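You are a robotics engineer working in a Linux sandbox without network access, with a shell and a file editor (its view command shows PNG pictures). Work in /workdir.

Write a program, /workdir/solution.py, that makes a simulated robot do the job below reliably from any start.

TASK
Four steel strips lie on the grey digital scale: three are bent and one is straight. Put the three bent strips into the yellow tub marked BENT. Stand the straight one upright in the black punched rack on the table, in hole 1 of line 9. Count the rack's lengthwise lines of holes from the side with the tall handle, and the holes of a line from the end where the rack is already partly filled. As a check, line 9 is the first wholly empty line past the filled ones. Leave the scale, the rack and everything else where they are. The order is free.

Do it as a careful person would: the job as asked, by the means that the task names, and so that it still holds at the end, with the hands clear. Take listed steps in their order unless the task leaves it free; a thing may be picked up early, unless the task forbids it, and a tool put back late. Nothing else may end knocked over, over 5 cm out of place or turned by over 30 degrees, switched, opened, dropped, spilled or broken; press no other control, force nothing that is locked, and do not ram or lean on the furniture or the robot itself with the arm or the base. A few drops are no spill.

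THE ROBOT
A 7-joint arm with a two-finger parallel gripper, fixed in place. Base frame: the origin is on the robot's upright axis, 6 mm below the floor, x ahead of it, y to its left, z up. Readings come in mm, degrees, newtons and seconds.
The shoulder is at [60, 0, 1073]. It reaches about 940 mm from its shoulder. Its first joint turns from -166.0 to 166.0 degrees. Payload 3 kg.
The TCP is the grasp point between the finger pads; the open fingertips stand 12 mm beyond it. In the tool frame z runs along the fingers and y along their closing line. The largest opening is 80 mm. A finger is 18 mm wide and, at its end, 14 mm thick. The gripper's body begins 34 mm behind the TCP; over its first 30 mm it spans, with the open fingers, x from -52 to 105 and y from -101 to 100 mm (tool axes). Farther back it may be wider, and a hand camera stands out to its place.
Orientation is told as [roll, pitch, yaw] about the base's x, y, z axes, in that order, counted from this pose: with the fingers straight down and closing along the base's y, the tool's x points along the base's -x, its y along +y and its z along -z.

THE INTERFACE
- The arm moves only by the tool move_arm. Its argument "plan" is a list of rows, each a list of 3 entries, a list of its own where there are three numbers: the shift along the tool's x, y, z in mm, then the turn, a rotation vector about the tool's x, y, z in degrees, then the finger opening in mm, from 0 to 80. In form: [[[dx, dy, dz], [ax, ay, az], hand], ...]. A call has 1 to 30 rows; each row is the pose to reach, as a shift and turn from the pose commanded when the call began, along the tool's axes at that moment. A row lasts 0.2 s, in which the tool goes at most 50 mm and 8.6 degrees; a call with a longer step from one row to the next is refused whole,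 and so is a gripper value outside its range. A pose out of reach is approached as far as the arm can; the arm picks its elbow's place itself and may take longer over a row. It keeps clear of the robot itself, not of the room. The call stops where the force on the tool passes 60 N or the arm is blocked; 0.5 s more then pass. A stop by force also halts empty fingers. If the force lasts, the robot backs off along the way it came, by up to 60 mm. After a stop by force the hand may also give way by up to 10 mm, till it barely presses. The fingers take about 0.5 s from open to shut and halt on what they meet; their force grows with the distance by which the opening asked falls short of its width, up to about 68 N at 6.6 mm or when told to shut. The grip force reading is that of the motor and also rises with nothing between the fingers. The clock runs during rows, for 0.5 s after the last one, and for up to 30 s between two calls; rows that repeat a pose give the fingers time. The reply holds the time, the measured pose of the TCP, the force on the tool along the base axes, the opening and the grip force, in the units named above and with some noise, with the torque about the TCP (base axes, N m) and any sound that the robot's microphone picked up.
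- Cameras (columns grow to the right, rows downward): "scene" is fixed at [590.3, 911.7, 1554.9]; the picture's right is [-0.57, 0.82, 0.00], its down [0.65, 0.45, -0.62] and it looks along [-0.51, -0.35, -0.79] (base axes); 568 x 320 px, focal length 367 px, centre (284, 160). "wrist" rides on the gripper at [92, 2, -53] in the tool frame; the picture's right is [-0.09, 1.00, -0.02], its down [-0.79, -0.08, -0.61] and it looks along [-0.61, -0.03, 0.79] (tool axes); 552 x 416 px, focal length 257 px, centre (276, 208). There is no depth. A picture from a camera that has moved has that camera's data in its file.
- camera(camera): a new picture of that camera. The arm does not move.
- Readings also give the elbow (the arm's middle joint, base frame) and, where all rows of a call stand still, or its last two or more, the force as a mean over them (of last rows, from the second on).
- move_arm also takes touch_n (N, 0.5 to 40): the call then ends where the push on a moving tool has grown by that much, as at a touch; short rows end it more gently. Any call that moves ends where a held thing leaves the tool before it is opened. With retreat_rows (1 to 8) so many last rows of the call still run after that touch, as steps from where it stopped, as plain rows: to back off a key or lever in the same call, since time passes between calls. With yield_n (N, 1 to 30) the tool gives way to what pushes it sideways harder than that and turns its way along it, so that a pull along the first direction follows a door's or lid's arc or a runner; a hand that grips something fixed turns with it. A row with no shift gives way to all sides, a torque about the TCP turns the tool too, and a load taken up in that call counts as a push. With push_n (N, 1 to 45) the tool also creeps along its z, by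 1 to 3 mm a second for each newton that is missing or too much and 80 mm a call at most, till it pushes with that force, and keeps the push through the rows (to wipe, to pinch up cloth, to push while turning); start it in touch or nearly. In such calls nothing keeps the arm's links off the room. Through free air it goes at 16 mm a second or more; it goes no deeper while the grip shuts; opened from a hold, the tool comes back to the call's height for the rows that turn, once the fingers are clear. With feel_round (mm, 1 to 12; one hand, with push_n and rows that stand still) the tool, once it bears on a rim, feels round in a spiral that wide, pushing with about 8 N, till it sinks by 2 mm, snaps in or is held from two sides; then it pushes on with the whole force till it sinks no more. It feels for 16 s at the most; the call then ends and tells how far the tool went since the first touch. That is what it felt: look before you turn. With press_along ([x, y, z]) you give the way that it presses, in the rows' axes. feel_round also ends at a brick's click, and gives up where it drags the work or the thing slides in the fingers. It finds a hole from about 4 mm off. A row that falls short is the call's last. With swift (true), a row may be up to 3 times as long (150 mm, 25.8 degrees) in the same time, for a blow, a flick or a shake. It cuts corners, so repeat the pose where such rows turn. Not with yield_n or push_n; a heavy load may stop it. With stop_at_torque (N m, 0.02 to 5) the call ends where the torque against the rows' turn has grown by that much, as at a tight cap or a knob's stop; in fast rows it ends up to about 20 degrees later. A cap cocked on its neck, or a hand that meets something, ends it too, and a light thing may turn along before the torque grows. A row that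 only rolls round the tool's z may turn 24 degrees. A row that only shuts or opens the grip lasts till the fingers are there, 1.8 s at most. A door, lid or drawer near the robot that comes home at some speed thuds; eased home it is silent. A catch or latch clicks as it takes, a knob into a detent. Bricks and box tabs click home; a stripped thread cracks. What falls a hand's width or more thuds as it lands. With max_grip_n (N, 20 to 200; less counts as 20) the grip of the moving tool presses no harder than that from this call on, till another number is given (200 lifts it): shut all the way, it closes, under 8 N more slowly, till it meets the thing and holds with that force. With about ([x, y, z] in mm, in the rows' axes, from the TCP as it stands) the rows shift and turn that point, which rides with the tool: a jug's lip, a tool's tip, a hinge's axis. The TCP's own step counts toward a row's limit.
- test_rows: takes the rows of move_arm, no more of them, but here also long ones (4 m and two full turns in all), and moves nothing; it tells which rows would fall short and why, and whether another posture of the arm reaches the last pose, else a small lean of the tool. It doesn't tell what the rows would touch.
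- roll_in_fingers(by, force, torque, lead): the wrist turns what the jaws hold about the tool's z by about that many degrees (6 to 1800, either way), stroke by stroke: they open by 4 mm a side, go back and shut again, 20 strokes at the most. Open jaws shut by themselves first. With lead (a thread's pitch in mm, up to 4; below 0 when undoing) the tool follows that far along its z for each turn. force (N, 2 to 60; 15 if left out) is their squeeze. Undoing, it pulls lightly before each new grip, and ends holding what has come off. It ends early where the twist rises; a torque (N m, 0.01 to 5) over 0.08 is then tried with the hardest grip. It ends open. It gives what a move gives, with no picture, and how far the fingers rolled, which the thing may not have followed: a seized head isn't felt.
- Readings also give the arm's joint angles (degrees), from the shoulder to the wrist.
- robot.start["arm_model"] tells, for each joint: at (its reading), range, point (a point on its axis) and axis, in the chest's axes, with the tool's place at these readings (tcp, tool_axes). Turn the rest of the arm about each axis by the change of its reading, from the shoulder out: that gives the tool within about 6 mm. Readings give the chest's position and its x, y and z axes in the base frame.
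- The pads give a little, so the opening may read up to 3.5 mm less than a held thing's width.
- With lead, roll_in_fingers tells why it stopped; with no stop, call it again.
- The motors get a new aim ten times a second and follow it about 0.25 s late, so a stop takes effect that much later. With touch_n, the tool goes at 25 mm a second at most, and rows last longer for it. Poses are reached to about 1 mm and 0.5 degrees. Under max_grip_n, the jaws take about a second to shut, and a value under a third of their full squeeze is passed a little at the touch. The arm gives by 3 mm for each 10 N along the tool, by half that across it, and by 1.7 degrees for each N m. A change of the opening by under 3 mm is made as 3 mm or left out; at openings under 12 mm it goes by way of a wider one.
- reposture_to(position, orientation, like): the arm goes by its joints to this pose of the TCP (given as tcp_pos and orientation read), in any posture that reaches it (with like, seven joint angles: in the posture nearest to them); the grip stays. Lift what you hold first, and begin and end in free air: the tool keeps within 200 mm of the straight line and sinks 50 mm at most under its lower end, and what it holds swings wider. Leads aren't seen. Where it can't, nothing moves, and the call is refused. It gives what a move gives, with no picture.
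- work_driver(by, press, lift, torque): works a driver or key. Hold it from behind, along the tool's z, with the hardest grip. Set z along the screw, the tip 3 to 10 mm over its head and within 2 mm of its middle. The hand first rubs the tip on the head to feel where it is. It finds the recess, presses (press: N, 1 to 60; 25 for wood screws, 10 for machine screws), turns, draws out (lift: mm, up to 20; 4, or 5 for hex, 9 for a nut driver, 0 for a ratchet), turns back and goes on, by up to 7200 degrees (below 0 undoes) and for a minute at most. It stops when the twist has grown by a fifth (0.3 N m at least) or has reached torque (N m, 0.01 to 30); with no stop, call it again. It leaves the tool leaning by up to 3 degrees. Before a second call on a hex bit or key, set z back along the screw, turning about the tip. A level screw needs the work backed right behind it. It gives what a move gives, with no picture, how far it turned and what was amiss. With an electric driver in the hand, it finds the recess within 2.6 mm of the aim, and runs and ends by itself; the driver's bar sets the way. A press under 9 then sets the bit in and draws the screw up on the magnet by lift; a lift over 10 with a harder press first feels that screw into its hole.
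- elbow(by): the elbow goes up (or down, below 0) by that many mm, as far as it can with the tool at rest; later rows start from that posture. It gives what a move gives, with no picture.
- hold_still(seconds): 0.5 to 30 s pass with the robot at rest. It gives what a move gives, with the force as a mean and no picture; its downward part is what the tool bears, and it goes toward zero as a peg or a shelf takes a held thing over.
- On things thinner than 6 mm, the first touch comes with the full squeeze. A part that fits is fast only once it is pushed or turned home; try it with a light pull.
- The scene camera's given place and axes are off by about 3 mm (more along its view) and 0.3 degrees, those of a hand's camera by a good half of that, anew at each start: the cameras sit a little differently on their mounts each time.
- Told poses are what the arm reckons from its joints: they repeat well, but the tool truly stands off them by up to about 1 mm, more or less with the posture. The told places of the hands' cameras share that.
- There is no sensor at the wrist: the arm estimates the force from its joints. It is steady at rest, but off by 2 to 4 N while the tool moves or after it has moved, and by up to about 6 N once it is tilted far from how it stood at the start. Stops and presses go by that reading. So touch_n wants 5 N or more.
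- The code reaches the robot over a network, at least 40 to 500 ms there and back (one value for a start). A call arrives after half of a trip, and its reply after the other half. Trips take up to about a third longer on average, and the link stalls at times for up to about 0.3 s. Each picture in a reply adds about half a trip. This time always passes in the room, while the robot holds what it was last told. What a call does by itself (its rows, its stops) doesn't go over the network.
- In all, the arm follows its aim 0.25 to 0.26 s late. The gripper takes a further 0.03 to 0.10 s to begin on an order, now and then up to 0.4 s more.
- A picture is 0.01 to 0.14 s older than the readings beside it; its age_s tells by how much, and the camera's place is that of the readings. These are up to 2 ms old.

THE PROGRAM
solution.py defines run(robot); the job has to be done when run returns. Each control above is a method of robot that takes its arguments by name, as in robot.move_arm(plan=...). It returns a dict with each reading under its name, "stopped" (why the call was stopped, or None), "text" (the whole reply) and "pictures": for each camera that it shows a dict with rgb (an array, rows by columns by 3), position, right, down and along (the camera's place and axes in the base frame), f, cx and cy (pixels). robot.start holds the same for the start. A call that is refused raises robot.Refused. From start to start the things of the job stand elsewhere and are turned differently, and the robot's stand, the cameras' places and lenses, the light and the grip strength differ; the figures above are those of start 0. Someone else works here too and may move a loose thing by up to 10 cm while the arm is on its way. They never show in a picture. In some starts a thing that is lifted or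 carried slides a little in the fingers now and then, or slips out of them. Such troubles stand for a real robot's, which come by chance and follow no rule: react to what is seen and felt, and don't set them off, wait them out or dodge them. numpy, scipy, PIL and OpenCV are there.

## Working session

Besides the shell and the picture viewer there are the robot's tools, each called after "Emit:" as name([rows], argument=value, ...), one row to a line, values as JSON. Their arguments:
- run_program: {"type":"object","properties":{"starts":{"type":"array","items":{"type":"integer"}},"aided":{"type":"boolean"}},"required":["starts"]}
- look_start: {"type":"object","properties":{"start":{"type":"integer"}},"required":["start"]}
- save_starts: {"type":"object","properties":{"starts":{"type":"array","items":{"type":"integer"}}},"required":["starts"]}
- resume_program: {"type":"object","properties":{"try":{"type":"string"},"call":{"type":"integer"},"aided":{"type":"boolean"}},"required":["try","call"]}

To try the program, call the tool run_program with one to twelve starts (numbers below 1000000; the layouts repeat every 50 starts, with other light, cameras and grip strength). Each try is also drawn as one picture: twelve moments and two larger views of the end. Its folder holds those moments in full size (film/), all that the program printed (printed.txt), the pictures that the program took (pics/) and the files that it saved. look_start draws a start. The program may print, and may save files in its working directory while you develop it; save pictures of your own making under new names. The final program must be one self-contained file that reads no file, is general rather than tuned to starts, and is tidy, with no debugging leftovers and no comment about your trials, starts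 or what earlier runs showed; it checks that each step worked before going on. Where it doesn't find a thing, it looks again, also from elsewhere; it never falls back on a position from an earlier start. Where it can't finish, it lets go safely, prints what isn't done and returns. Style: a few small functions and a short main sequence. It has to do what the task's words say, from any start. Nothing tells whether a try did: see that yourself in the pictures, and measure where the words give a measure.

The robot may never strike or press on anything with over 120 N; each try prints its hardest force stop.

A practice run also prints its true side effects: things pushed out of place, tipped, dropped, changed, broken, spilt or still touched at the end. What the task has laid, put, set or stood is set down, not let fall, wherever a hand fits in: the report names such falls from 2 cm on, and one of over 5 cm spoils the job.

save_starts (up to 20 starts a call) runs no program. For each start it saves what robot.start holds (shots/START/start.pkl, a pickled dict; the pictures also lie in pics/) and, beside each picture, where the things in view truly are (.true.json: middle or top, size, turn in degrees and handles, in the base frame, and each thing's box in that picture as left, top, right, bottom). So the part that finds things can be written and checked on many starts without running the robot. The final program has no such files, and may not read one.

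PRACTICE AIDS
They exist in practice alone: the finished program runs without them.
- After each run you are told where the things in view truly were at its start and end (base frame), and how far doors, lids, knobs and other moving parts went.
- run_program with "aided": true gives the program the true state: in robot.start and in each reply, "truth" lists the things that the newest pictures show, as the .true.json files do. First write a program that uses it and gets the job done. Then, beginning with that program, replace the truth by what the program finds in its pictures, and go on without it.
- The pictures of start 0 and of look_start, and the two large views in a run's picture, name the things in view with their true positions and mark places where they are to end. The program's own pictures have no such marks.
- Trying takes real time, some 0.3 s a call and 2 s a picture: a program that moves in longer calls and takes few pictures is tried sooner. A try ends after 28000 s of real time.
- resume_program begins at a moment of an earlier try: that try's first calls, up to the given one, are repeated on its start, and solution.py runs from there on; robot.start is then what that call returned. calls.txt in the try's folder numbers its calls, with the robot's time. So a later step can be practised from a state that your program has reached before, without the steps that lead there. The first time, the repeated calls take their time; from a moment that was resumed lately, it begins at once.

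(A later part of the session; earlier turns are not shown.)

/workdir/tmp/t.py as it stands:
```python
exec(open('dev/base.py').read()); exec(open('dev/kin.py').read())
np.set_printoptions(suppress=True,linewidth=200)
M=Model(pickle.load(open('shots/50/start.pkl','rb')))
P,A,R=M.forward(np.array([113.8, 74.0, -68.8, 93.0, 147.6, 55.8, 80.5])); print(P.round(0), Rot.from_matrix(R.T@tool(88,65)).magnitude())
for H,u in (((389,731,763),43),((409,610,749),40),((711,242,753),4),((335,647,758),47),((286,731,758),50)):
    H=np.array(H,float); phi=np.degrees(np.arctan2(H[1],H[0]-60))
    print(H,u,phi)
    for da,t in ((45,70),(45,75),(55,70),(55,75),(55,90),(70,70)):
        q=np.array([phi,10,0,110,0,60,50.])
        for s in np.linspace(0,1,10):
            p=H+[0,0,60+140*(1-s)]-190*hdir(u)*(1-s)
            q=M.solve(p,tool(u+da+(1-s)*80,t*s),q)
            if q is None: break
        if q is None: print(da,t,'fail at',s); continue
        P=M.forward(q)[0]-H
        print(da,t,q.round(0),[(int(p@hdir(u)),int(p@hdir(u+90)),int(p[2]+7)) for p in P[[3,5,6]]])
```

```bash
cd /workdir && ls -la . src dev runs tmp | head -150 && cat src/a_head.py src/b_pics.py
```

```text
.:
total 44
drwxr-xr-x  9 agent agent 4096 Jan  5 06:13 .
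drwxr-xr-x 22 root  root  4096 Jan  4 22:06 ..
drwxr-xr-x  2 agent agent 4096 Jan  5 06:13 dev
drwxr-xr-x  2 agent agent 4096 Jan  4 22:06 pics
drwxr-xr-x  7 agent agent 4096 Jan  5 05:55 runs
drwxr-xr-x 16 agent agent 4096 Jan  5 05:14 shots
-rw-r--r--  1 agent agent 6879 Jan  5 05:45 solution.py
drwxr-xr-x  2 agent agent 4096 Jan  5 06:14 src
drwxr-xr-x  3 agent agent 4096 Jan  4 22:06 start0
drwxr-xr-x  2 agent agent 4096 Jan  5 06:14 tmp

dev:
total 40
drwxr-xr-x 2 agent agent 4096 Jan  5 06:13 .
drwxr-xr-x 9 agent agent 4096 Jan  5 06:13 ..
-rw-r--r-- 1 agent agent 3179 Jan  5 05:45 base.py
-rw-r--r-- 1 agent agent 1198 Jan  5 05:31 e1.py
-rw-r--r-- 1 agent agent 3700 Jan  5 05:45 e2.py
-rw-r--r-- 1 agent agent 1881 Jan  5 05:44 kin.py
-rw-r--r-- 1 agent agent 2422 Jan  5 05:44 lat0.py
-rw-r--r-- 1 agent agent  883 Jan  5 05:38 mont.py
-rw-r--r-- 1 agent agent 1039 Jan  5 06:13 t.py
-rw-r--r-- 1 agent agent 1044 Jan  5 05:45 vis.py

runs:
total 28
drwxr-xr-x 7 agent agent 4096 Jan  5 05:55 .
drwxr-xr-x 9 agent agent 4096 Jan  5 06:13 ..
drwxr-xr-x 4 agent agent 4096 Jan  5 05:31 005_start50
drwxr-xr-x 4 agent agent 4096 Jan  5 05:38 006_start50
drwxr-xr-x 4 agent agent 4096 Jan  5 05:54 007_start0
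drwxr-xr-x 4 agent agent 4096 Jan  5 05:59 007_start40
drwxr-xr-x 4 agent agent 4096 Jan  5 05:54 007_start59

src:
total 28
drwxr-xr-x 2 agent agent 4096 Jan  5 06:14 .
drwxr-xr-x 9 agent agent 4096 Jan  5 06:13 ..
-rw-r--r-- 1 agent agent 3150 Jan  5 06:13 a_head.py
-rw-r--r-- 1 agent agent 3669 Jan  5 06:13 b_pics.py
-rw-r--r-- 1 agent agent 3148 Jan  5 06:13 c_find.py
-rw-r--r-- 1 agent agent 4431 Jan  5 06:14 d_rack.py

tmp:
total 8896
drwxr-xr-x 2 agent agent    4096 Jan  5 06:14 .
drwxr-xr-x 9 agent agent    4096 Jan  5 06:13 ..
-rw-r--r-- 1 agent agent  454794 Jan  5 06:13 a.png
-rw-r--r-- 1 agent agent 2547295 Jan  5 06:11 b.png
-rw-r--r-- 1 agent agent     442 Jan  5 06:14 mount.pkl
-rw-r--r-- 1 agent agent 4000879 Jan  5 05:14 scenes.png
-rw-r--r-- 1 agent agent     969 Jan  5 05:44 t.py
-rw-r--r-- 1 agent agent    1081 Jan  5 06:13 t1.py
-rw-r--r-- 1 agent agent     755 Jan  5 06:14 t2.py
-rw-r--r-- 1 agent agent 2074570 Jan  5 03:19 wrists.png
"""Sort the steel strips on the scale: the bent ones into the tub, the straight one into the rack.

Lengths are in mm and angles in degrees. Places and directions in the level plane are complex
numbers x + iy of the base frame, so that a product with a unit number is a turn.
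"""
from collections import namedtuple
from itertools import product

import cv2
import numpy as np
from scipy import ndimage, optimize
from scipy.spatial.transform import Rotation

TABLE_HEIGHT = 750                      # of an ordinary table; only aims the first looks
SCALE_SIZE, SCALE_HEIGHT = 168 + 218j, 18
DISPLAY_AT, DISPLAY_SIZE, BUTTON_AT = 86j, 60 + 24j, -54.5 + 86j
TUB_SIZE, TUB_BASE, TUB_HEIGHT, TUB_FLOOR = 150 + 105j, 126 + 81j, 50, 4
RACK_HEIGHT, HOLE_DEPTH, HOLE_RADIUS = 50, 43, 3.9
HOLE_PITCH, LINE_PITCH, LINES, GOAL_LINE = 12.8, 9.7, 15, 9
LEG, STRIP_WIDTH = 32, 5                # a strip is two legs, in line or at an angle

Thing = namedtuple("Thing", "at way z")             # middle, direction of its x, height of its top
Rack = namedtuple("Rack", "at way z side")          # goal hole, way of the lines, top, handle side
Strip = namedtuple("Strip", "at legs z score")      # knee, directions of the legs, what it lies on


class Trouble(Exception):
    """A step can't be done."""


# ---------------------------------------------------------------- plane geometry

def unit(degrees):
    return np.exp(1j * np.radians(degrees))


def angle(way):
    return np.degrees(np.angle(way))


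def xyz(at, z):
    return np.stack(np.broadcast_arrays(np.real(at), np.imag(at), z), -1).astype(float)


def level(point):
    return point[..., 0] + 1j * point[..., 1]


def outline(size, radius, step):
    """Points round a rounded rectangle about the origin, and the normals there."""
    corners = [complex(sx * (size.real / 2 - radius), sy * (size.imag / 2 - radius))
               for sx, sy in ((1, 1), (-1, 1), (-1, -1), (1, -1))]
    path = np.concatenate([c + radius * unit(90 * k + np.linspace(0, 90, 10))
                           for k, c in enumerate(corners)] + [[corners[0] + radius]])
    length = np.r_[0, np.cumsum(abs(np.diff(path)))]
    points = np.interp(np.linspace(0, length[-1], round(length[-1] / step), endpoint=False), length, path)
    return points, unit(angle(np.roll(points, -1) - np.roll(points, 1)) - 90)


def outside(at, thing, size):
    """How far places lie outside a thing's rectangle; below 0 inside it."""
    local = (at - thing.at) / thing.way
    return np.maximum(abs(local.real) - size.real / 2, abs(local.imag) - size.imag / 2)


def spine(strip):
    return np.concatenate([strip.at + leg * np.linspace(0, LEG, 17) for leg in strip.legs])


def is_bent(strip):
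    return abs(angle(-strip.legs[0] / strip.legs[1])) > 12


def climb(score, steps):
    """The change of a few numbers, of about these steps, at which score is highest."""
    simplex = np.vstack([np.zeros(len(steps)), np.diag(steps)])
    best = optimize.minimize(lambda x: -score(x), simplex[0], method="Nelder-Mead",
                             options=dict(initial_simplex=simplex, xatol=0.03, fatol=1e-3))
    return best.x, -best.fun


# ---------------------------------------------------------------- pictures

class View:
    """A picture with its camera; mount is the hand camera's shift and turn off its told place."""

    def __init__(self, picture, tool=np.eye(3), mount=np.zeros(6)):
        self.picture, self.tool, self.mount = picture, tool, mount
        self.rgb = np.ascontiguousarray(picture["rgb"], np.uint8)
        self.clear = np.ones(self.rgb.shape[:2], np.uint8)

    @property
    def eye(self):
        return self.picture["position"] + self.tool @ self.mount[:3]

    def pixels(self, points):
        p = self.picture
        turn = Rotation.from_rotvec(self.tool @ self.mount[3:], degrees=True).as_matrix()
        rays = (points - self.eye) @ (turn @ np.column_stack([p["right"], p["down"], p["along"]]))
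        return p["f"] * rays[..., :2] / np.maximum(rays[..., 2:], 10) + [p["cx"] - 0.5, p["cy"] - 0.5]

    def silhouette(self, points):
        hull = cv2.convexHull(np.round(self.pixels(points) * 8).astype(np.int32))
        return cv2.fillConvexPoly(np.zeros_like(self.clear), hull, 1, shift=3)

    def hide_fingers(self, tcp, opening):
        for side in (-1, 1):
            corners = [(x, side * (opening / 2 + y), z) for x in (-13, 13)
                       for y, z in ((-3, 13), (17, 13), (-3, -10), (5, -45), (32, -20), (32, -45))]
            self.clear[self.silhouette(tcp + np.array(corners) @ self.tool.T) > 0] = 0

    def rescale(self, at, z, size):
        """Place and height of a thing that seems size times too large when taken to be at z."""
        return level(self.eye) + (at - level(self.eye)) / size, self.eye[2] + (z - self.eye[2]) / size


class Grid:
    """A level square of cells onto which pictures are laid flat."""

    def __init__(self, middle, z, half, step):
        ticks = np.arange(-half, half, step)
        self.at, self.z, self.step = middle + ticks + 1j * ticks[:, None], z, step

    def lay(self, view):
        """The picture on the cells, and which cells it shows."""
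        pixels = view.pixels(xyz(self.at, self.z)).astype(np.float32)
        seen = cv2.erode(cv2.remap(view.clear, pixels, None, cv2.INTER_NEAREST), np.ones((5, 5)))
        return cv2.remap(view.rgb, pixels, None, cv2.INTER_CUBIC, borderMode=cv2.BORDER_REPLICATE), seen

    def read(self, field, at):
        cell = (at - self.at[0, 0]) / self.step
        return ndimage.map_coordinates(field, [cell.imag, cell.real], order=1)

    def fit(self, field, points, normals):
        """How well an edge field bears out an outline, from -1 to 1."""
        return np.mean((self.read(field, points) / normals ** 2).real)

    def sweep(self, field, points, normals):
        """The same as fit, with the outline's origin on each cell in turn."""
        cells = points / self.step
        reach = int(max(abs(cells.real).max(), abs(cells.imag).max())) + 1
        ticks = np.arange(-reach, reach + 1)[:, None]
        rows, columns = (np.maximum(0, 1 - abs(ticks - part)) for part in (cells.imag, cells.real))
        kernel = (rows * normals ** 2) @ columns.T / len(points)
        return sum(cv2.filter2D(np.float32(part(field)), -1, np.float32(part(kernel)),
                                borderType=cv2.BORDER_CONSTANT) for part in (np.real, np.imag))


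def shade(image):
    return np.log(np.float32(image) + 20)


def edges(image, faint):
    """For each cell a number up to 1 in size: the square of the normal of the edge there."""
    down, across = np.gradient(cv2.GaussianBlur(image, (0, 0), 0.7), axis=(0, 1))
    slope = np.atleast_3d(across + 1j * down)
    return np.mean(slope ** 2, -1) / (np.mean(abs(slope) ** 2, -1) + faint ** 2)
```

```bash
cd /workdir && cat src/c_find.py src/d_rack.py && cat dev/t.py dev/mont.py && cat tmp/t2.py
```

```text
# ---------------------------------------------------------------- finding the scale and the tub

def find_scale(view, near, z, reach):
    """The scale, known by its outline, its display and its plain top; None if it isn't seen."""
    grid = Grid(near, z, reach, 2.5)
    image, seen = grid.lay(view)
    field = edges(shade(image), 0.02) * seen
    (rim, rim_normals), (display, display_normals) = outline(SCALE_SIZE, 18, 2), outline(DISPLAY_SIZE, 1, 1)
    points, normals = np.r_[rim, display + DISPLAY_AT], np.r_[rim_normals, display_normals]
    rough = cv2.blur(abs(field), (45, 45))
    ways = unit(np.arange(0, 360, 4))
    scores = np.array([grid.sweep(field, points * way, normals * way) - 0.5 * rough for way in ways])
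    k, row, column = np.unravel_index(scores.argmax(), scores.shape)

    def pose(x):
        return grid.at[row, column] + complex(x[0], x[1]), ways[k] * unit(x[2]), 1 + x[3] / 100

    def score(x):
        at, way, size = pose(x)
        return grid.fit(field, at + points * way * size, normals * way) - (x[3] / 25) ** 2

    best, value = climb(score, [2, 2, 2, 2])
    at, way, size = pose(best)
    at, z = view.rescale(at, z, size)
    DBG('scale', value, rough[row, column], np.max(scores.max(0) * (abs(grid.at - grid.at[row, column]) > 60)))
    return Thing(at, way, z) if value - 0.5 * rough[row, column] > 0.35 else None


def yellow(view):
    """From -1 to 1 for each pixel, with the colour cast taken out by the brightest ones."""
    rgb = cv2.GaussianBlur(np.float32(view.rgb), (0, 0), 1) + 3
    light = rgb[(rgb.max(-1) < 250) & (view.clear > 0)]
    light = light[light.min(-1) >= np.percentile(light.min(-1), 85)]
    red, green, blue = np.moveaxis(np.log(rgb / np.median(light, 0)), -1, 0)
    return np.clip(np.minimum(green - blue - 0.22, 0.8 * (green - blue) - abs(red - green)) * 10, -1, 1) * view.clear


def find_tub(view, near, table, reach):
    """The tub, by the yellow patch that its shape covers; None if it isn't seen."""
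    colour = np.float32(yellow(view))
    grid = Grid(near, table + TUB_HEIGHT / 2, reach, 5)
    flat = cv2.remap(colour, view.pixels(xyz(grid.at, grid.z)).astype(np.float32), None, cv2.INTER_LINEAR)
    first = grid.at.flat[cv2.GaussianBlur(np.maximum(flat, 0), (0, 0), 7).argmax()]
    rim, base = outline(TUB_SIZE, 16, 6)[0], outline(TUB_BASE, 12, 6)[0]

    def cover(x, way):
        at, way = first + complex(x[0], x[1]), way * unit(x[2])
        return view.silhouette(np.r_[xyz(at + rim * way, table + TUB_HEIGHT), xyz(at + base * way, table)])

    fits = [(*climb(lambda x: np.sum(colour * cover(x, way)) / 1000, [15, 15, 15]), way)
            for way in unit([0, 45, 90, 135])]
    best, _, way = max(fits, key=lambda fit: fit[1])
    inside = cover(best, way) * view.clear
    around = (cv2.dilate(inside, np.ones((15, 15))) - inside) * view.clear
    DBG('tub', inside.sum(), colour[inside > 0].mean(), colour[around > 0].mean())
    if inside.sum() < 800 or colour[inside > 0].mean() < 0.3 or colour[around > 0].mean() > -0.4:
        return None
    return Thing(first + complex(best[0], best[1]), way * unit(best[2]), table + TUB_HEIGHT)


# ---------------------------------------------------------------- finding the rack

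def hole_offsets(line, number):
    """Places of holes from the goal hole, in pitches: along the lines, and toward the handle."""
    return number - 1 + (line - GOAL_LINE) % 2 / 2 + 1j * (GOAL_LINE - line)


def fit_pattern(spots):
    """One hole, the step along a line and the step to the next line, from scattered holes."""
    middle = spots[np.argmax((abs(spots - spots[:, None]) < 35).sum(1))]
    close = spots[np.argsort(abs(spots - middle))[:60]] - middle

    def order(guess):
        local = close / guess
        along, across = local.real / HOLE_PITCH, local.imag / LINE_PITCH
        return [np.exp(2j * np.pi * wave).mean() for wave in (along - across / 2, across, along + across / 2)]

    guesses = np.outer(np.arange(0.92, 1.09, 0.02), unit(np.arange(0, 180, 1.5))).ravel()
    guess = max(guesses, key=lambda g: np.sum(np.abs(order(g))))
    slant, across, _ = np.angle(order(guess)) / (2 * np.pi)
    pattern = guess * np.array([0, HOLE_PITCH, 1j * LINE_PITCH])
    pattern[0] = middle + (slant + across / 2) * pattern[1] + across * pattern[2]
    terms = np.array([(1, i + j % 2 / 2, j) for i, j in product(range(-20, 21), repeat=2)])
    for reach in (50, 90, 150):
        misses = abs(spots[:, None] - terms @ pattern)
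        good = (misses.min(1) < 1.5) & (abs(spots - middle) < reach)
        if good.sum() >= 12:
            pattern = np.linalg.lstsq(terms[misses.argmin(1)][good], spots[good], rcond=None)[0]
    return pattern


def find_rack(view, near, z, reach):
    """The rack, with the offsets and pixels of its empty holes; None if its filled end isn't seen."""
    grid = Grid(near, z, reach, 0.5)
    image, seen = grid.lay(view)
    ring = unit(np.arange(0, 360, 6))
    roundness = grid.sweep(edges(shade(image).mean(-1), 0.015) * seen, HOLE_RADIUS * ring, ring)
    spots = grid.at[(roundness == ndimage.maximum_filter(roundness, 13)) & (roundness > 0.4)]
    if len(spots) < 30:
        return None
    origin, along, across = fit_pattern(spots)

    line, number = np.mgrid[-1:LINES + 3, -1:8].reshape(2, -1)
    punched = (line >= 1) & (line <= LINES) & (number >= 1)
    weights = np.where(punched, np.where((line >= GOAL_LINE) | (line == 1), 1, 0), -1)
    offsets = hole_offsets(line, number)
    goals = hole_offsets(*np.mgrid[-12:30, -24:25].reshape(2, -1))
    goals = origin + goals.real * along + goals.imag * across
    turns = list(product((1, -1), repeat=2))
    scores = np.array([(np.clip(grid.read(roundness, goals[:, None] + end * along * offsets.real
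                                          + side * across * offsets.imag), 0, 0.5) - 0.2) @ weights
                       for end, side in turns])
    turn, k = np.unravel_index(scores.argmax(), scores.shape)
    goal, along, across = goals[k], turns[turn][0] * along, turns[turn][1] * across

    offsets = hole_offsets(*np.mgrid[GOAL_LINE:LINES + 1, 1:11].reshape(2, -1))
    misses = abs((goal + along * offsets.real + across * offsets.imag)[:, None] - spots)
    found = misses.min(1) < 1
    DBG('rack', len(spots), found.sum(), found[offsets.real < 2].sum(), *np.sort(scores.ravel())[::-1][:3])
    if found.sum() < 25 or found[offsets.real < 2].sum() < 6:
        return None
    pixels = view.pixels(xyz(spots[misses.argmin(1)][found], z))
    goal, z = view.rescale(goal, z, np.sqrt(abs(along * across) / (HOLE_PITCH * LINE_PITCH)))
    return Rack(goal, along / abs(along), z, np.sign((across / along).imag)), offsets[found], pixels


def adjust(rack, sightings):
    """The rack and the hand camera's mount that agree best with the holes of several views."""
    def model(x):
        return rack._replace(at=rack.at + complex(x[6], x[7]), z=rack.z + x[8], way=rack.way * unit(x[9]))

    def misses(x):
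        now, parts = model(x), [x[:3] / 0.6, x[3:6] / 0.06, x[10:] / 0.3]
        for view, offsets, pixels in sightings:
            holes = now.at + now.way * (offsets.real * HOLE_PITCH * (1 + x[10] / 100)
                                        + 1j * now.side * offsets.imag * LINE_PITCH * (1 + x[11] / 100))
            parts.append((View(view.picture, view.tool, x[:6]).pixels(xyz(holes, now.z)) - pixels).ravel() / 3)
        return np.concatenate(parts)

    best = optimize.least_squares(misses, np.zeros(12))
    DBG('adjust', *best.x[10:])
    return model(best.x), best.x[:6], 3 * np.std(best.fun[8:])


import sys, glob, pickle, json, time
sys.path.insert(0,'/workdir/dev')
from mont import mont
LOG=[]
def DBG(*a): LOG.append([round(float(x),2) if not isinstance(x,str) else x for x in a])
for f in sorted(glob.glob('/workdir/src/*.py')): exec(compile(open(f).read(),f,'exec'))
np.set_printoptions(suppress=True,linewidth=200)
def L(f): return pickle.load(open(f,'rb'))
TRUTH={}
for s in (0,4,9,18,27,37,40,47):
    TRUTH[s]=json.load(open(f'/workdir/shots/{s}/pics/000_scene.true.json'))['things']
def true(s,name):
    return [Thing(complex(*t.get('centre',t.get('top'))[:2]),unit(t['yaw']),t['foot_top_z'][1] if 'foot_top_z' in t else t['top'][2]+43) for t in TRUTH[s%50] if t['name']==name]
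def V(f,mount=None):
    p=L(f); v=View(p,p['R'],np.zeros(6) if mount is None else mount); v.hide_fingers(p['tcp'],p['width']); return v
def pop():
    x=list(LOG); LOG.clear(); return x
def err(a,b,sym=360):
    return None if a is None else (np.round(a.at-b.at,1), round((float(angle(a.way/b.way))+sym/2)%sym-sym/2,1), round(float(a.z-b.z),1))
import sys, pickle, cv2, numpy as np
def load(f):
    if f.endswith('.pkl'): return np.ascontiguousarray(pickle.load(open(f,'rb'))['rgb'][...,::-1])
    return cv2.imread(f)
def mont(ims, cols, k, out, names=None):
    ims=[cv2.resize(i,None,fx=k,fy=k,interpolation=cv2.INTER_CUBIC if k>1 else cv2.INTER_AREA) for i in ims]
    h=max(i.shape[0] for i in ims); w=max(i.shape[1] for i in ims)
    rows=(len(ims)+cols-1)//cols
    M=np.zeros((rows*h,cols*w,3),np.uint8)
    for n,i in enumerate(ims):
        if i.ndim==2: i=cv2.cvtColor(i,cv2.COLOR_GRAY2BGR)
        if names: cv2.putText(i,names[n],(4,14),0,0.5,(0,255,255),1)
        M[n//cols*h:n//cols*h+i.shape[0], n%cols*w:n%cols*w+i.shape[1]]=i
    cv2.imwrite(out,M)
if __name__=='__main__':
    fs=sys.argv[4:]
    mont([load(f) for f in fs], int(sys.argv[2]), float(sys.argv[3]), sys.argv[1], [f.split('/')[-1] for f in fs])
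exec(open('dev/t.py').read())
MOUNT={}
for d,s,ns in (('006',50,'00 01 10 12 14'),('007',0,'00 01 02 03 04 43'),('007',40,'00 01 02 03 04 40'),('007',59,'00 01 02 03 04 40')):
  H=true(s,'next free hole in row nine')[0]; S=[]
  for n in ns.split():
    v=V(glob.glob(f'runs/{d}_start{s}/{n}_*')[0]); t=time.time()
    r=find_rack(v,true(s,'digital scale')[0].at,H.z+4,340) if n=='00' else find_rack(v,H.at,H.z+4,150)
    print(s,n,*(err(r[0],H)+(r[0].side,) if r else [None]),pop(),round(time.time()-t,1))
    if r and n!='00': S.append((v,r[1],r[2])); R=r[0]
  for SS in (S,[S[0],S[1],S[-1]],[S[0],S[-1]]):
    r,m,e=adjust(R,SS); print('   ',*err(r,H),m.round(2),round(e,2),pop())
    MOUNT.setdefault(s,m)
pickle.dump(MOUNT,open('tmp/mount.pkl','wb'))
```

```bash
cd /workdir && cat dev/base.py dev/e2.py dev/kin.py
```

```text
import numpy as np, cv2, pickle, time
from scipy.spatial.transform import Rotation as Rot
np.set_printoptions(suppress=True, linewidth=200)
R0 = np.diag([-1., 1., -1.])
UP = np.array([0, 0, 1.])
def hdir(a):
    a = np.radians(a); return np.array([np.cos(a), np.sin(a), 0.])
def tool(az, tilt):
    """camera side (tool x) toward azimuth az, raised by tilt"""
    h = hdir(az); t = np.radians(tilt)
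    x = h*np.cos(t) + UP*np.sin(t); z = h*np.sin(t) - UP*np.cos(t)
    return np.column_stack([x, np.cross(z, x), z])
class Arm:
    def __init__(s, robot):
        s.robot = robot; s.take(robot.start); s.hand = 80 if robot.start['gripper_width']>70 else robot.start['gripper_width']; s.n = 0
        w = robot.start['pictures'].get('wrist') or robot.camera(camera='wrist')['pictures']['wrist']
        s.cam_p = s.R.T @ (w['position'] - s.p)
        s.cam_R = s.R.T @ np.column_stack([w['right'], w['down'], w['along']])
    def take(s, r):
        if 'tcp_pos' in r:
            s.last = r; s.p = np.array(r['tcp_pos'], float)
            s.R = Rot.from_euler('xyz', r['orientation'], degrees=True).as_matrix() @ R0
        return r
    def angles(s, R):
        az = np.degrees(np.arctan2(R[0,1], -R[1,1]))
        return (az - s.mid + 180) % 360 + s.mid - 180, np.degrees(np.arctan2(R[2,0], -R[2,2]))
    def go(s, p, R=None, hand=None, step=40, turn=7.5, settle=1, **kw):
        R = s.R if R is None else R; p = np.array(p, float)
        if hand is not None: s.hand = hand
        a0, a1 = np.array(s.angles(s.R)), np.array(s.angles(R))
        n = int(max(1, np.ceil(np.linalg.norm(p-s.p)/step), np.ceil(np.linalg.norm(a1-a0)/turn)))
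        rows = []
        for k in range(1, n+1):
            Rk = tool(*(a0+(a1-a0)*k/n)) if k < n else R
            rows.append([(s.R.T@(p-s.p)*k/n).tolist(), Rot.from_matrix(s.R.T@Rk).as_rotvec(degrees=True).tolist(), float(s.hand)])
        rows += [rows[-1]]*settle
        r = s.take(s.robot.move_arm(plan=rows[:30], **kw))
        print('go', np.round(p,1), a1.round(), 'err', np.round(s.p-p,1), Rot.from_matrix(R.T@s.R).as_rotvec(degrees=True).round(1), r['stopped'], 'F', r['wrist_force'], 'w', r['gripper_width'], r['gripper_force'], 'q', np.round(r['joint angles']), 't', r['clock'])
        if r['stopped']: print(r['text'])
        if n > 30 and not r['stopped']: return s.go(p, R, hand, step, turn, settle, **kw)
        return r
    def snap(s, name, cam='wrist'):
        t = time.time()
        r = s.take(s.robot.camera(camera=cam)); pic = dict(r['pictures'][cam])
        pic.update(tcp=s.p.copy(), R=s.R.copy(), truth=r.get('truth'), width=s.last['gripper_width'])
        pickle.dump(pic, open(f'{s.n:02d}_{name}.pkl', 'wb')); s.n += 1
        print('snap', s.n-1, name)
        for q in pic['truth'] or []:
            if 'strip' in q['name'] and q['name'] != 'steel strip' and np.linalg.norm(q['centre']-s.p) < 60: print('   ', q['name'], q['centre'], 'tool', (s.R.T@(q['centre']-s.p)).round(1), q['yaw'], q['tilt'], q['foot_top_z'])
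        return pic
    def cam_to(s, c, R, **kw):
        return s.go(np.array(c) - R @ s.cam_p, R, **kw)
def find(truth, name):
    return [t for t in truth if t['name'] == name]
def run(robot):
    a = Arm(robot); T = robot.start['truth']
    hole = find(T, 'next free hole in row nine')[0]; tub = find(T, 'reject tub')[0]
    H = np.array(hole['top']) + [0,0,43]; u = hole['yaw']; table = H[2]-50
    B = np.array(tub['centre']); S = H - 185*hdir(u) - [0,0,32]
    phi = np.degrees(np.arctan2(S[1], S[0]-60)); a.mid = phi + 225
    pt = np.degrees(np.arctan2(B[1], B[0]-60))
    c = B - 200*hdir(pt) - 190*hdir(pt+90); c[2] = 1130
    a.cam_to(c, tool(pt+160, 0)); p = a.snap('over')
    sc = find(p['truth'], 'digital scale')[0]; S = np.array(sc['centre']) + [0,0,9]
    U, V = hdir(u), hdir(u+90)
    a.cam_to(H + [0,0,170] - 50*U, tool(u+180, 0)); a.snap('rack1')
    a.cam_to(H + [0,0,150] - 10*U - 100*V, tool(u+260, 0)); a.snap('rack2')
    a.cam_to(H + [0,0,190] - 20*U - 10*V, tool(u+130, 25)); a.snap('rack3')
    a.go(H + [0,0,70], tool(u+55, 70)); a.snap('rack4')
    a.cam_to(S + [0,0,220], tool(u+130, 25)); a.snap('scale1')
    a.cam_to(S + [0,0,200] - 70*U, tool(u+180, 5)); a.snap('scale2')
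    a.cam_to(S + [0,0,200] - 80*V, tool(u+270, 5)); T = a.snap('scale3')['truth']
    def near(az): return min((az, az+180), key=lambda x: abs((x-phi-200+180) % 360-180))
    for k, b in enumerate(find(T, 'bent strip')):
        half = np.degrees(np.arcsin((b['size'][1]-4.7)/32))
        apex = np.array(b['centre']) - (b['size'][1]/2-2.4)*hdir(b['yaw']+90); apex[2] = S[2]
        g, az = (apex, b['yaw']) if k != 1 else (apex + 14*hdir(b['yaw']+half), b['yaw']+half)
        R = tool(near(az), 0)
        a.go(g + [0,0,90], R, hand=20); a.snap('hover')
        a.go(g + [0,0,20], R); a.go(g + [0,0,20], R); a.snap('low')
        a.go(g + [0,0,4], R, step=1.5, touch_n=5)
        z = a.p.copy()
        a.go(a.p + [0,0,0.3*k], a.R, settle=2)
        a.go(a.p, a.R, hand=0, settle=2); a.snap('shut')
        a.go(g + [0,0,75], R); a.snap('lift')
        t = B + (k-1)*25*hdir(tub['yaw']); t[2] = table; R = tool(near(tub['yaw']), 0)
        a.go(t + [0,0,93], R); a.snap('tub')
        a.go(t + [0,0,35], R); a.go(t + [0,0,22], R, step=4, touch_n=6)
        a.go(a.p, a.R, hand=20); a.go(t + [0,0,120], R); a.snap('tub2')
    a.cam_to(S + [0,0,200] - 70*U, tool(u+180, 5), hand=80); T = a.snap('scale4')['truth']
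    b = find(T, 'fallen strip')[0]
    az = min((b['yaw'], b['yaw']+180), key=lambda x: abs((x-u-225+180) % 360-180))
    e = np.array(b['centre']) + 32*hdir(az); e[2] = S[2]
    R = tool(az, -20); corner = np.array([9,0,12.])
    g = e - 1*hdir(az) - R@corner
    a.go(g + [0,0,70], R, hand=20); a.snap('hover')
    a.go(g + [0,0,8], R); a.go(g + [0,0,8], R); a.snap('low')
    a.go(g + [0,0,-8], R, step=1.5, touch_n=5)
    a.go(a.p + [0,0,0.3], a.R, settle=2)
    a.go(a.p, a.R, hand=0, settle=2); a.snap('shut')
    tip = a.R.T @ (e - 64*hdir(az) + [0,0,1] - a.p); print('tip', tip); tip[1] = 0
    a.go(g + [0,0,15], R); a.snap('lift0')
    a.go(g + [0,0,80], R); a.snap('lift')
    a.go(S + [0,0,110], tool(u+130, 10)); a.snap('turn')
    R = tool(u+55, 70)
    a.go(S + [0,0,120], R); a.snap('upright')
    a.go(H + [0,0,28] - R@tip, R); a.snap('above')
    for i in range(3): a.go(H + [0,0,4] - R@tip, R)
    a.snap('above2'); a.snap('sc', 'scene')
    for d in (6, 20, 34, 46):
        r = a.go(H + [0,0,-d] - R@tip, R, step=2, touch_n=5); print('tip at', (a.p + a.R@tip - H).round(1)); a.snap('in')
        if r['stopped']: break
    a.snap('sc', 'scene')
    a.go(a.p, a.R, hand=14, settle=2); a.snap('open')
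    a.go(a.p - 15*hdir(u+55) + [0,0,10], R); a.go(H + [0,0,80], R, hand=80); a.snap('done')
    a.cam_to(H + [0,0,190] - 20*U - 10*V, tool(u+130, 25)); a.snap('done2')
    a.cam_to(H + [0,0,150] - 90*U, tool(u+180, 0)); a.snap('done3')
class Model:
    """The arm's kinematics, in the base frame."""
    def __init__(self, start):
        m = start["arm_model"]
        origin, axes = np.array(start["chest position"]), np.array(start["chest axes"]).T
        self.at = np.array(m["at"])
        self.low, self.high = np.array(m["range"]).T
        self.points = origin + np.array(m["point"] + [m["tcp"]]) @ axes.T
        self.axes = np.array(m["axis"]) @ axes.T
        self.axes /= np.linalg.norm(self.axes, axis=1, keepdims=True)
        self.tool = axes @ np.array(m["tool_axes"]).T
    def forward(self, q):
        turns = Rot.from_rotvec(self.axes * np.radians(q - self.at)[:, None]).as_matrix()
        R, points, axes = np.eye(3), [self.points[0]], []
        for k in range(7):
            axes.append(R @ self.axes[k])
            R = R @ turns[k]
            points.append(points[-1] + R @ (self.points[k + 1] - self.points[k]))
        return np.array(points), np.array(axes), R @ self.tool
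    def solve(self, p, R, q):
        """Joint angles near q for a pose, with the elbow held high; None if out of reach."""
        q = np.array(q, float)
        for k in range(60):
            points, axes, now = self.forward(q)
            miss = np.r_[(p - points[7]) / 300, Rot.from_matrix(R @ now.T).as_rotvec()]
            J = np.vstack([np.cross(axes, points[7] - points[:7]).T / 300, axes.T])
            inverse = J.T @ np.linalg.inv(J @ J.T + 1e-3 * np.eye(6))
            wish = np.clip(q, self.low + 20, self.high - 20) - q
            wish[2] -= 0.3 * q[2]
            null = np.linalg.svd(J)[2][6]
            step = np.degrees(inverse @ miss) + (k < 45) * null * (null @ wish)
            q = np.clip(q + step / max(1, np.abs(step).max() / 15), self.low + 3, self.high - 3)
            if np.abs(step).max() < 0.1:
                break
        return q if np.linalg.norm(miss) < 0.01 else None
```

```bash
cd /workdir && ls runs/007_start0 runs/007_start40 runs/007_start59 runs/006_start50 | tr '\n' ' '; python3 dev/mont.py tmp/a.png 3 1 runs/007_start0/0[0-7]_*.pkl runs/007_start0/43_*.pkl
```

```text
runs/006_start50: 00_scale_a.pkl 01_scale_b.pkl 02_scale_c.pkl 03_sc.pkl 04_scale_d.pkl 05_rack_a.pkl 06_rack_b.pkl 07_sc.pkl 08_rack_c.pkl 09_rack_d.pkl 10_rack_e.pkl 11_sc.pkl 12_rack_f.pkl 13_sc.pkl 14_rack_g.pkl 15_sc.pkl 16_sc.pkl 17_shut.pkl calls.txt film film.png pics printed.txt solution.py  runs/007_start0: 00_over.pkl 01_rack1.pkl 02_rack2.pkl 03_rack3.pkl 04_rack4.pkl 05_scale1.pkl 06_scale2.pkl 07_scale3.pkl 08_hover.pkl 09_low.pkl 10_shut.pkl 11_lift.pkl 12_tub.pkl 13_tub2.pkl 14_hover.pkl 15_low.pkl 16_shut.pkl 17_lift.pkl 18_tub.pkl 19_tub2.pkl 20_hover.pkl 21_low.pkl 22_shut.pkl 23_lift.pkl 24_tub.pkl 25_tub2.pkl 26_scale4.pkl 27_hover.pkl 28_low.pkl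 29_shut.pkl 30_lift0.pkl 31_lift.pkl 32_turn.pkl 33_upright.pkl 34_above.pkl 35_above2.pkl 36_sc.pkl 37_in.pkl 38_in.pkl 39_in.pkl 40_in.pkl 41_sc.pkl 42_open.pkl 43_done.pkl 44_done2.pkl 45_done3.pkl calls.txt film film.png pics printed.txt solution.py  runs/007_start40: 00_over.pkl 01_rack1.pkl 02_rack2.pkl 03_rack3.pkl 04_rack4.pkl 05_scale1.pkl 06_scale2.pkl 07_scale3.pkl 08_hover.pkl 09_low.pkl 10_shut.pkl 11_lift.pkl 12_tub.pkl 13_tub2.pkl 14_hover.pkl 15_low.pkl 16_shut.pkl 17_lift.pkl 18_tub.pkl 19_tub2.pkl 20_hover.pkl 21_low.pkl 22_shut.pkl 23_lift.pkl 24_tub.pkl 25_tub2.pkl 26_scale4.pkl 27_hover.pkl 28_low.pkl 29_shut.pkl 30_lift0.pkl 31_lift.pkl 32_turn.pkl 33_upright.pkl 34_above.pkl 35_above2.pkl 36_sc.pkl 37_in.pkl 38_sc.pkl 39_open.pkl 40_done.pkl 41_done2.pkl 42_done3.pkl calls.txt film film.png pics printed.txt solution.py  runs/007_start59: 00_over.pkl 01_rack1.pkl 02_rack2.pkl 03_rack3.pkl 04_rack4.pkl 05_scale1.pkl 06_scale2.pkl 07_scale3.pkl 08_hover.pkl 09_low.pkl 10_shut.pkl 11_lift.pkl 12_tub.pkl 13_tub2.pkl 14_hover.pkl 15_low.pkl 16_shut.pkl 17_lift.pkl 18_tub.pkl 19_tub2.pkl 20_hover.pkl 21_low.pkl 22_shut.pkl 23_lift.pkl 24_tub.pkl 25_tub2.pkl 26_scale4.pkl 27_hover.pkl 28_low.pkl 29_shut.pkl 30_lift0.pkl 31_lift.pkl 32_turn.pkl 33_upright.pkl 34_above.pkl 35_above2.pkl 36_sc.pkl 37_in.pkl 38_sc.pkl 39_open.pkl 40_done.pkl 41_done2.pkl 42_done3.pkl calls.txt film film.png pics printed.txt solution.py 
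```

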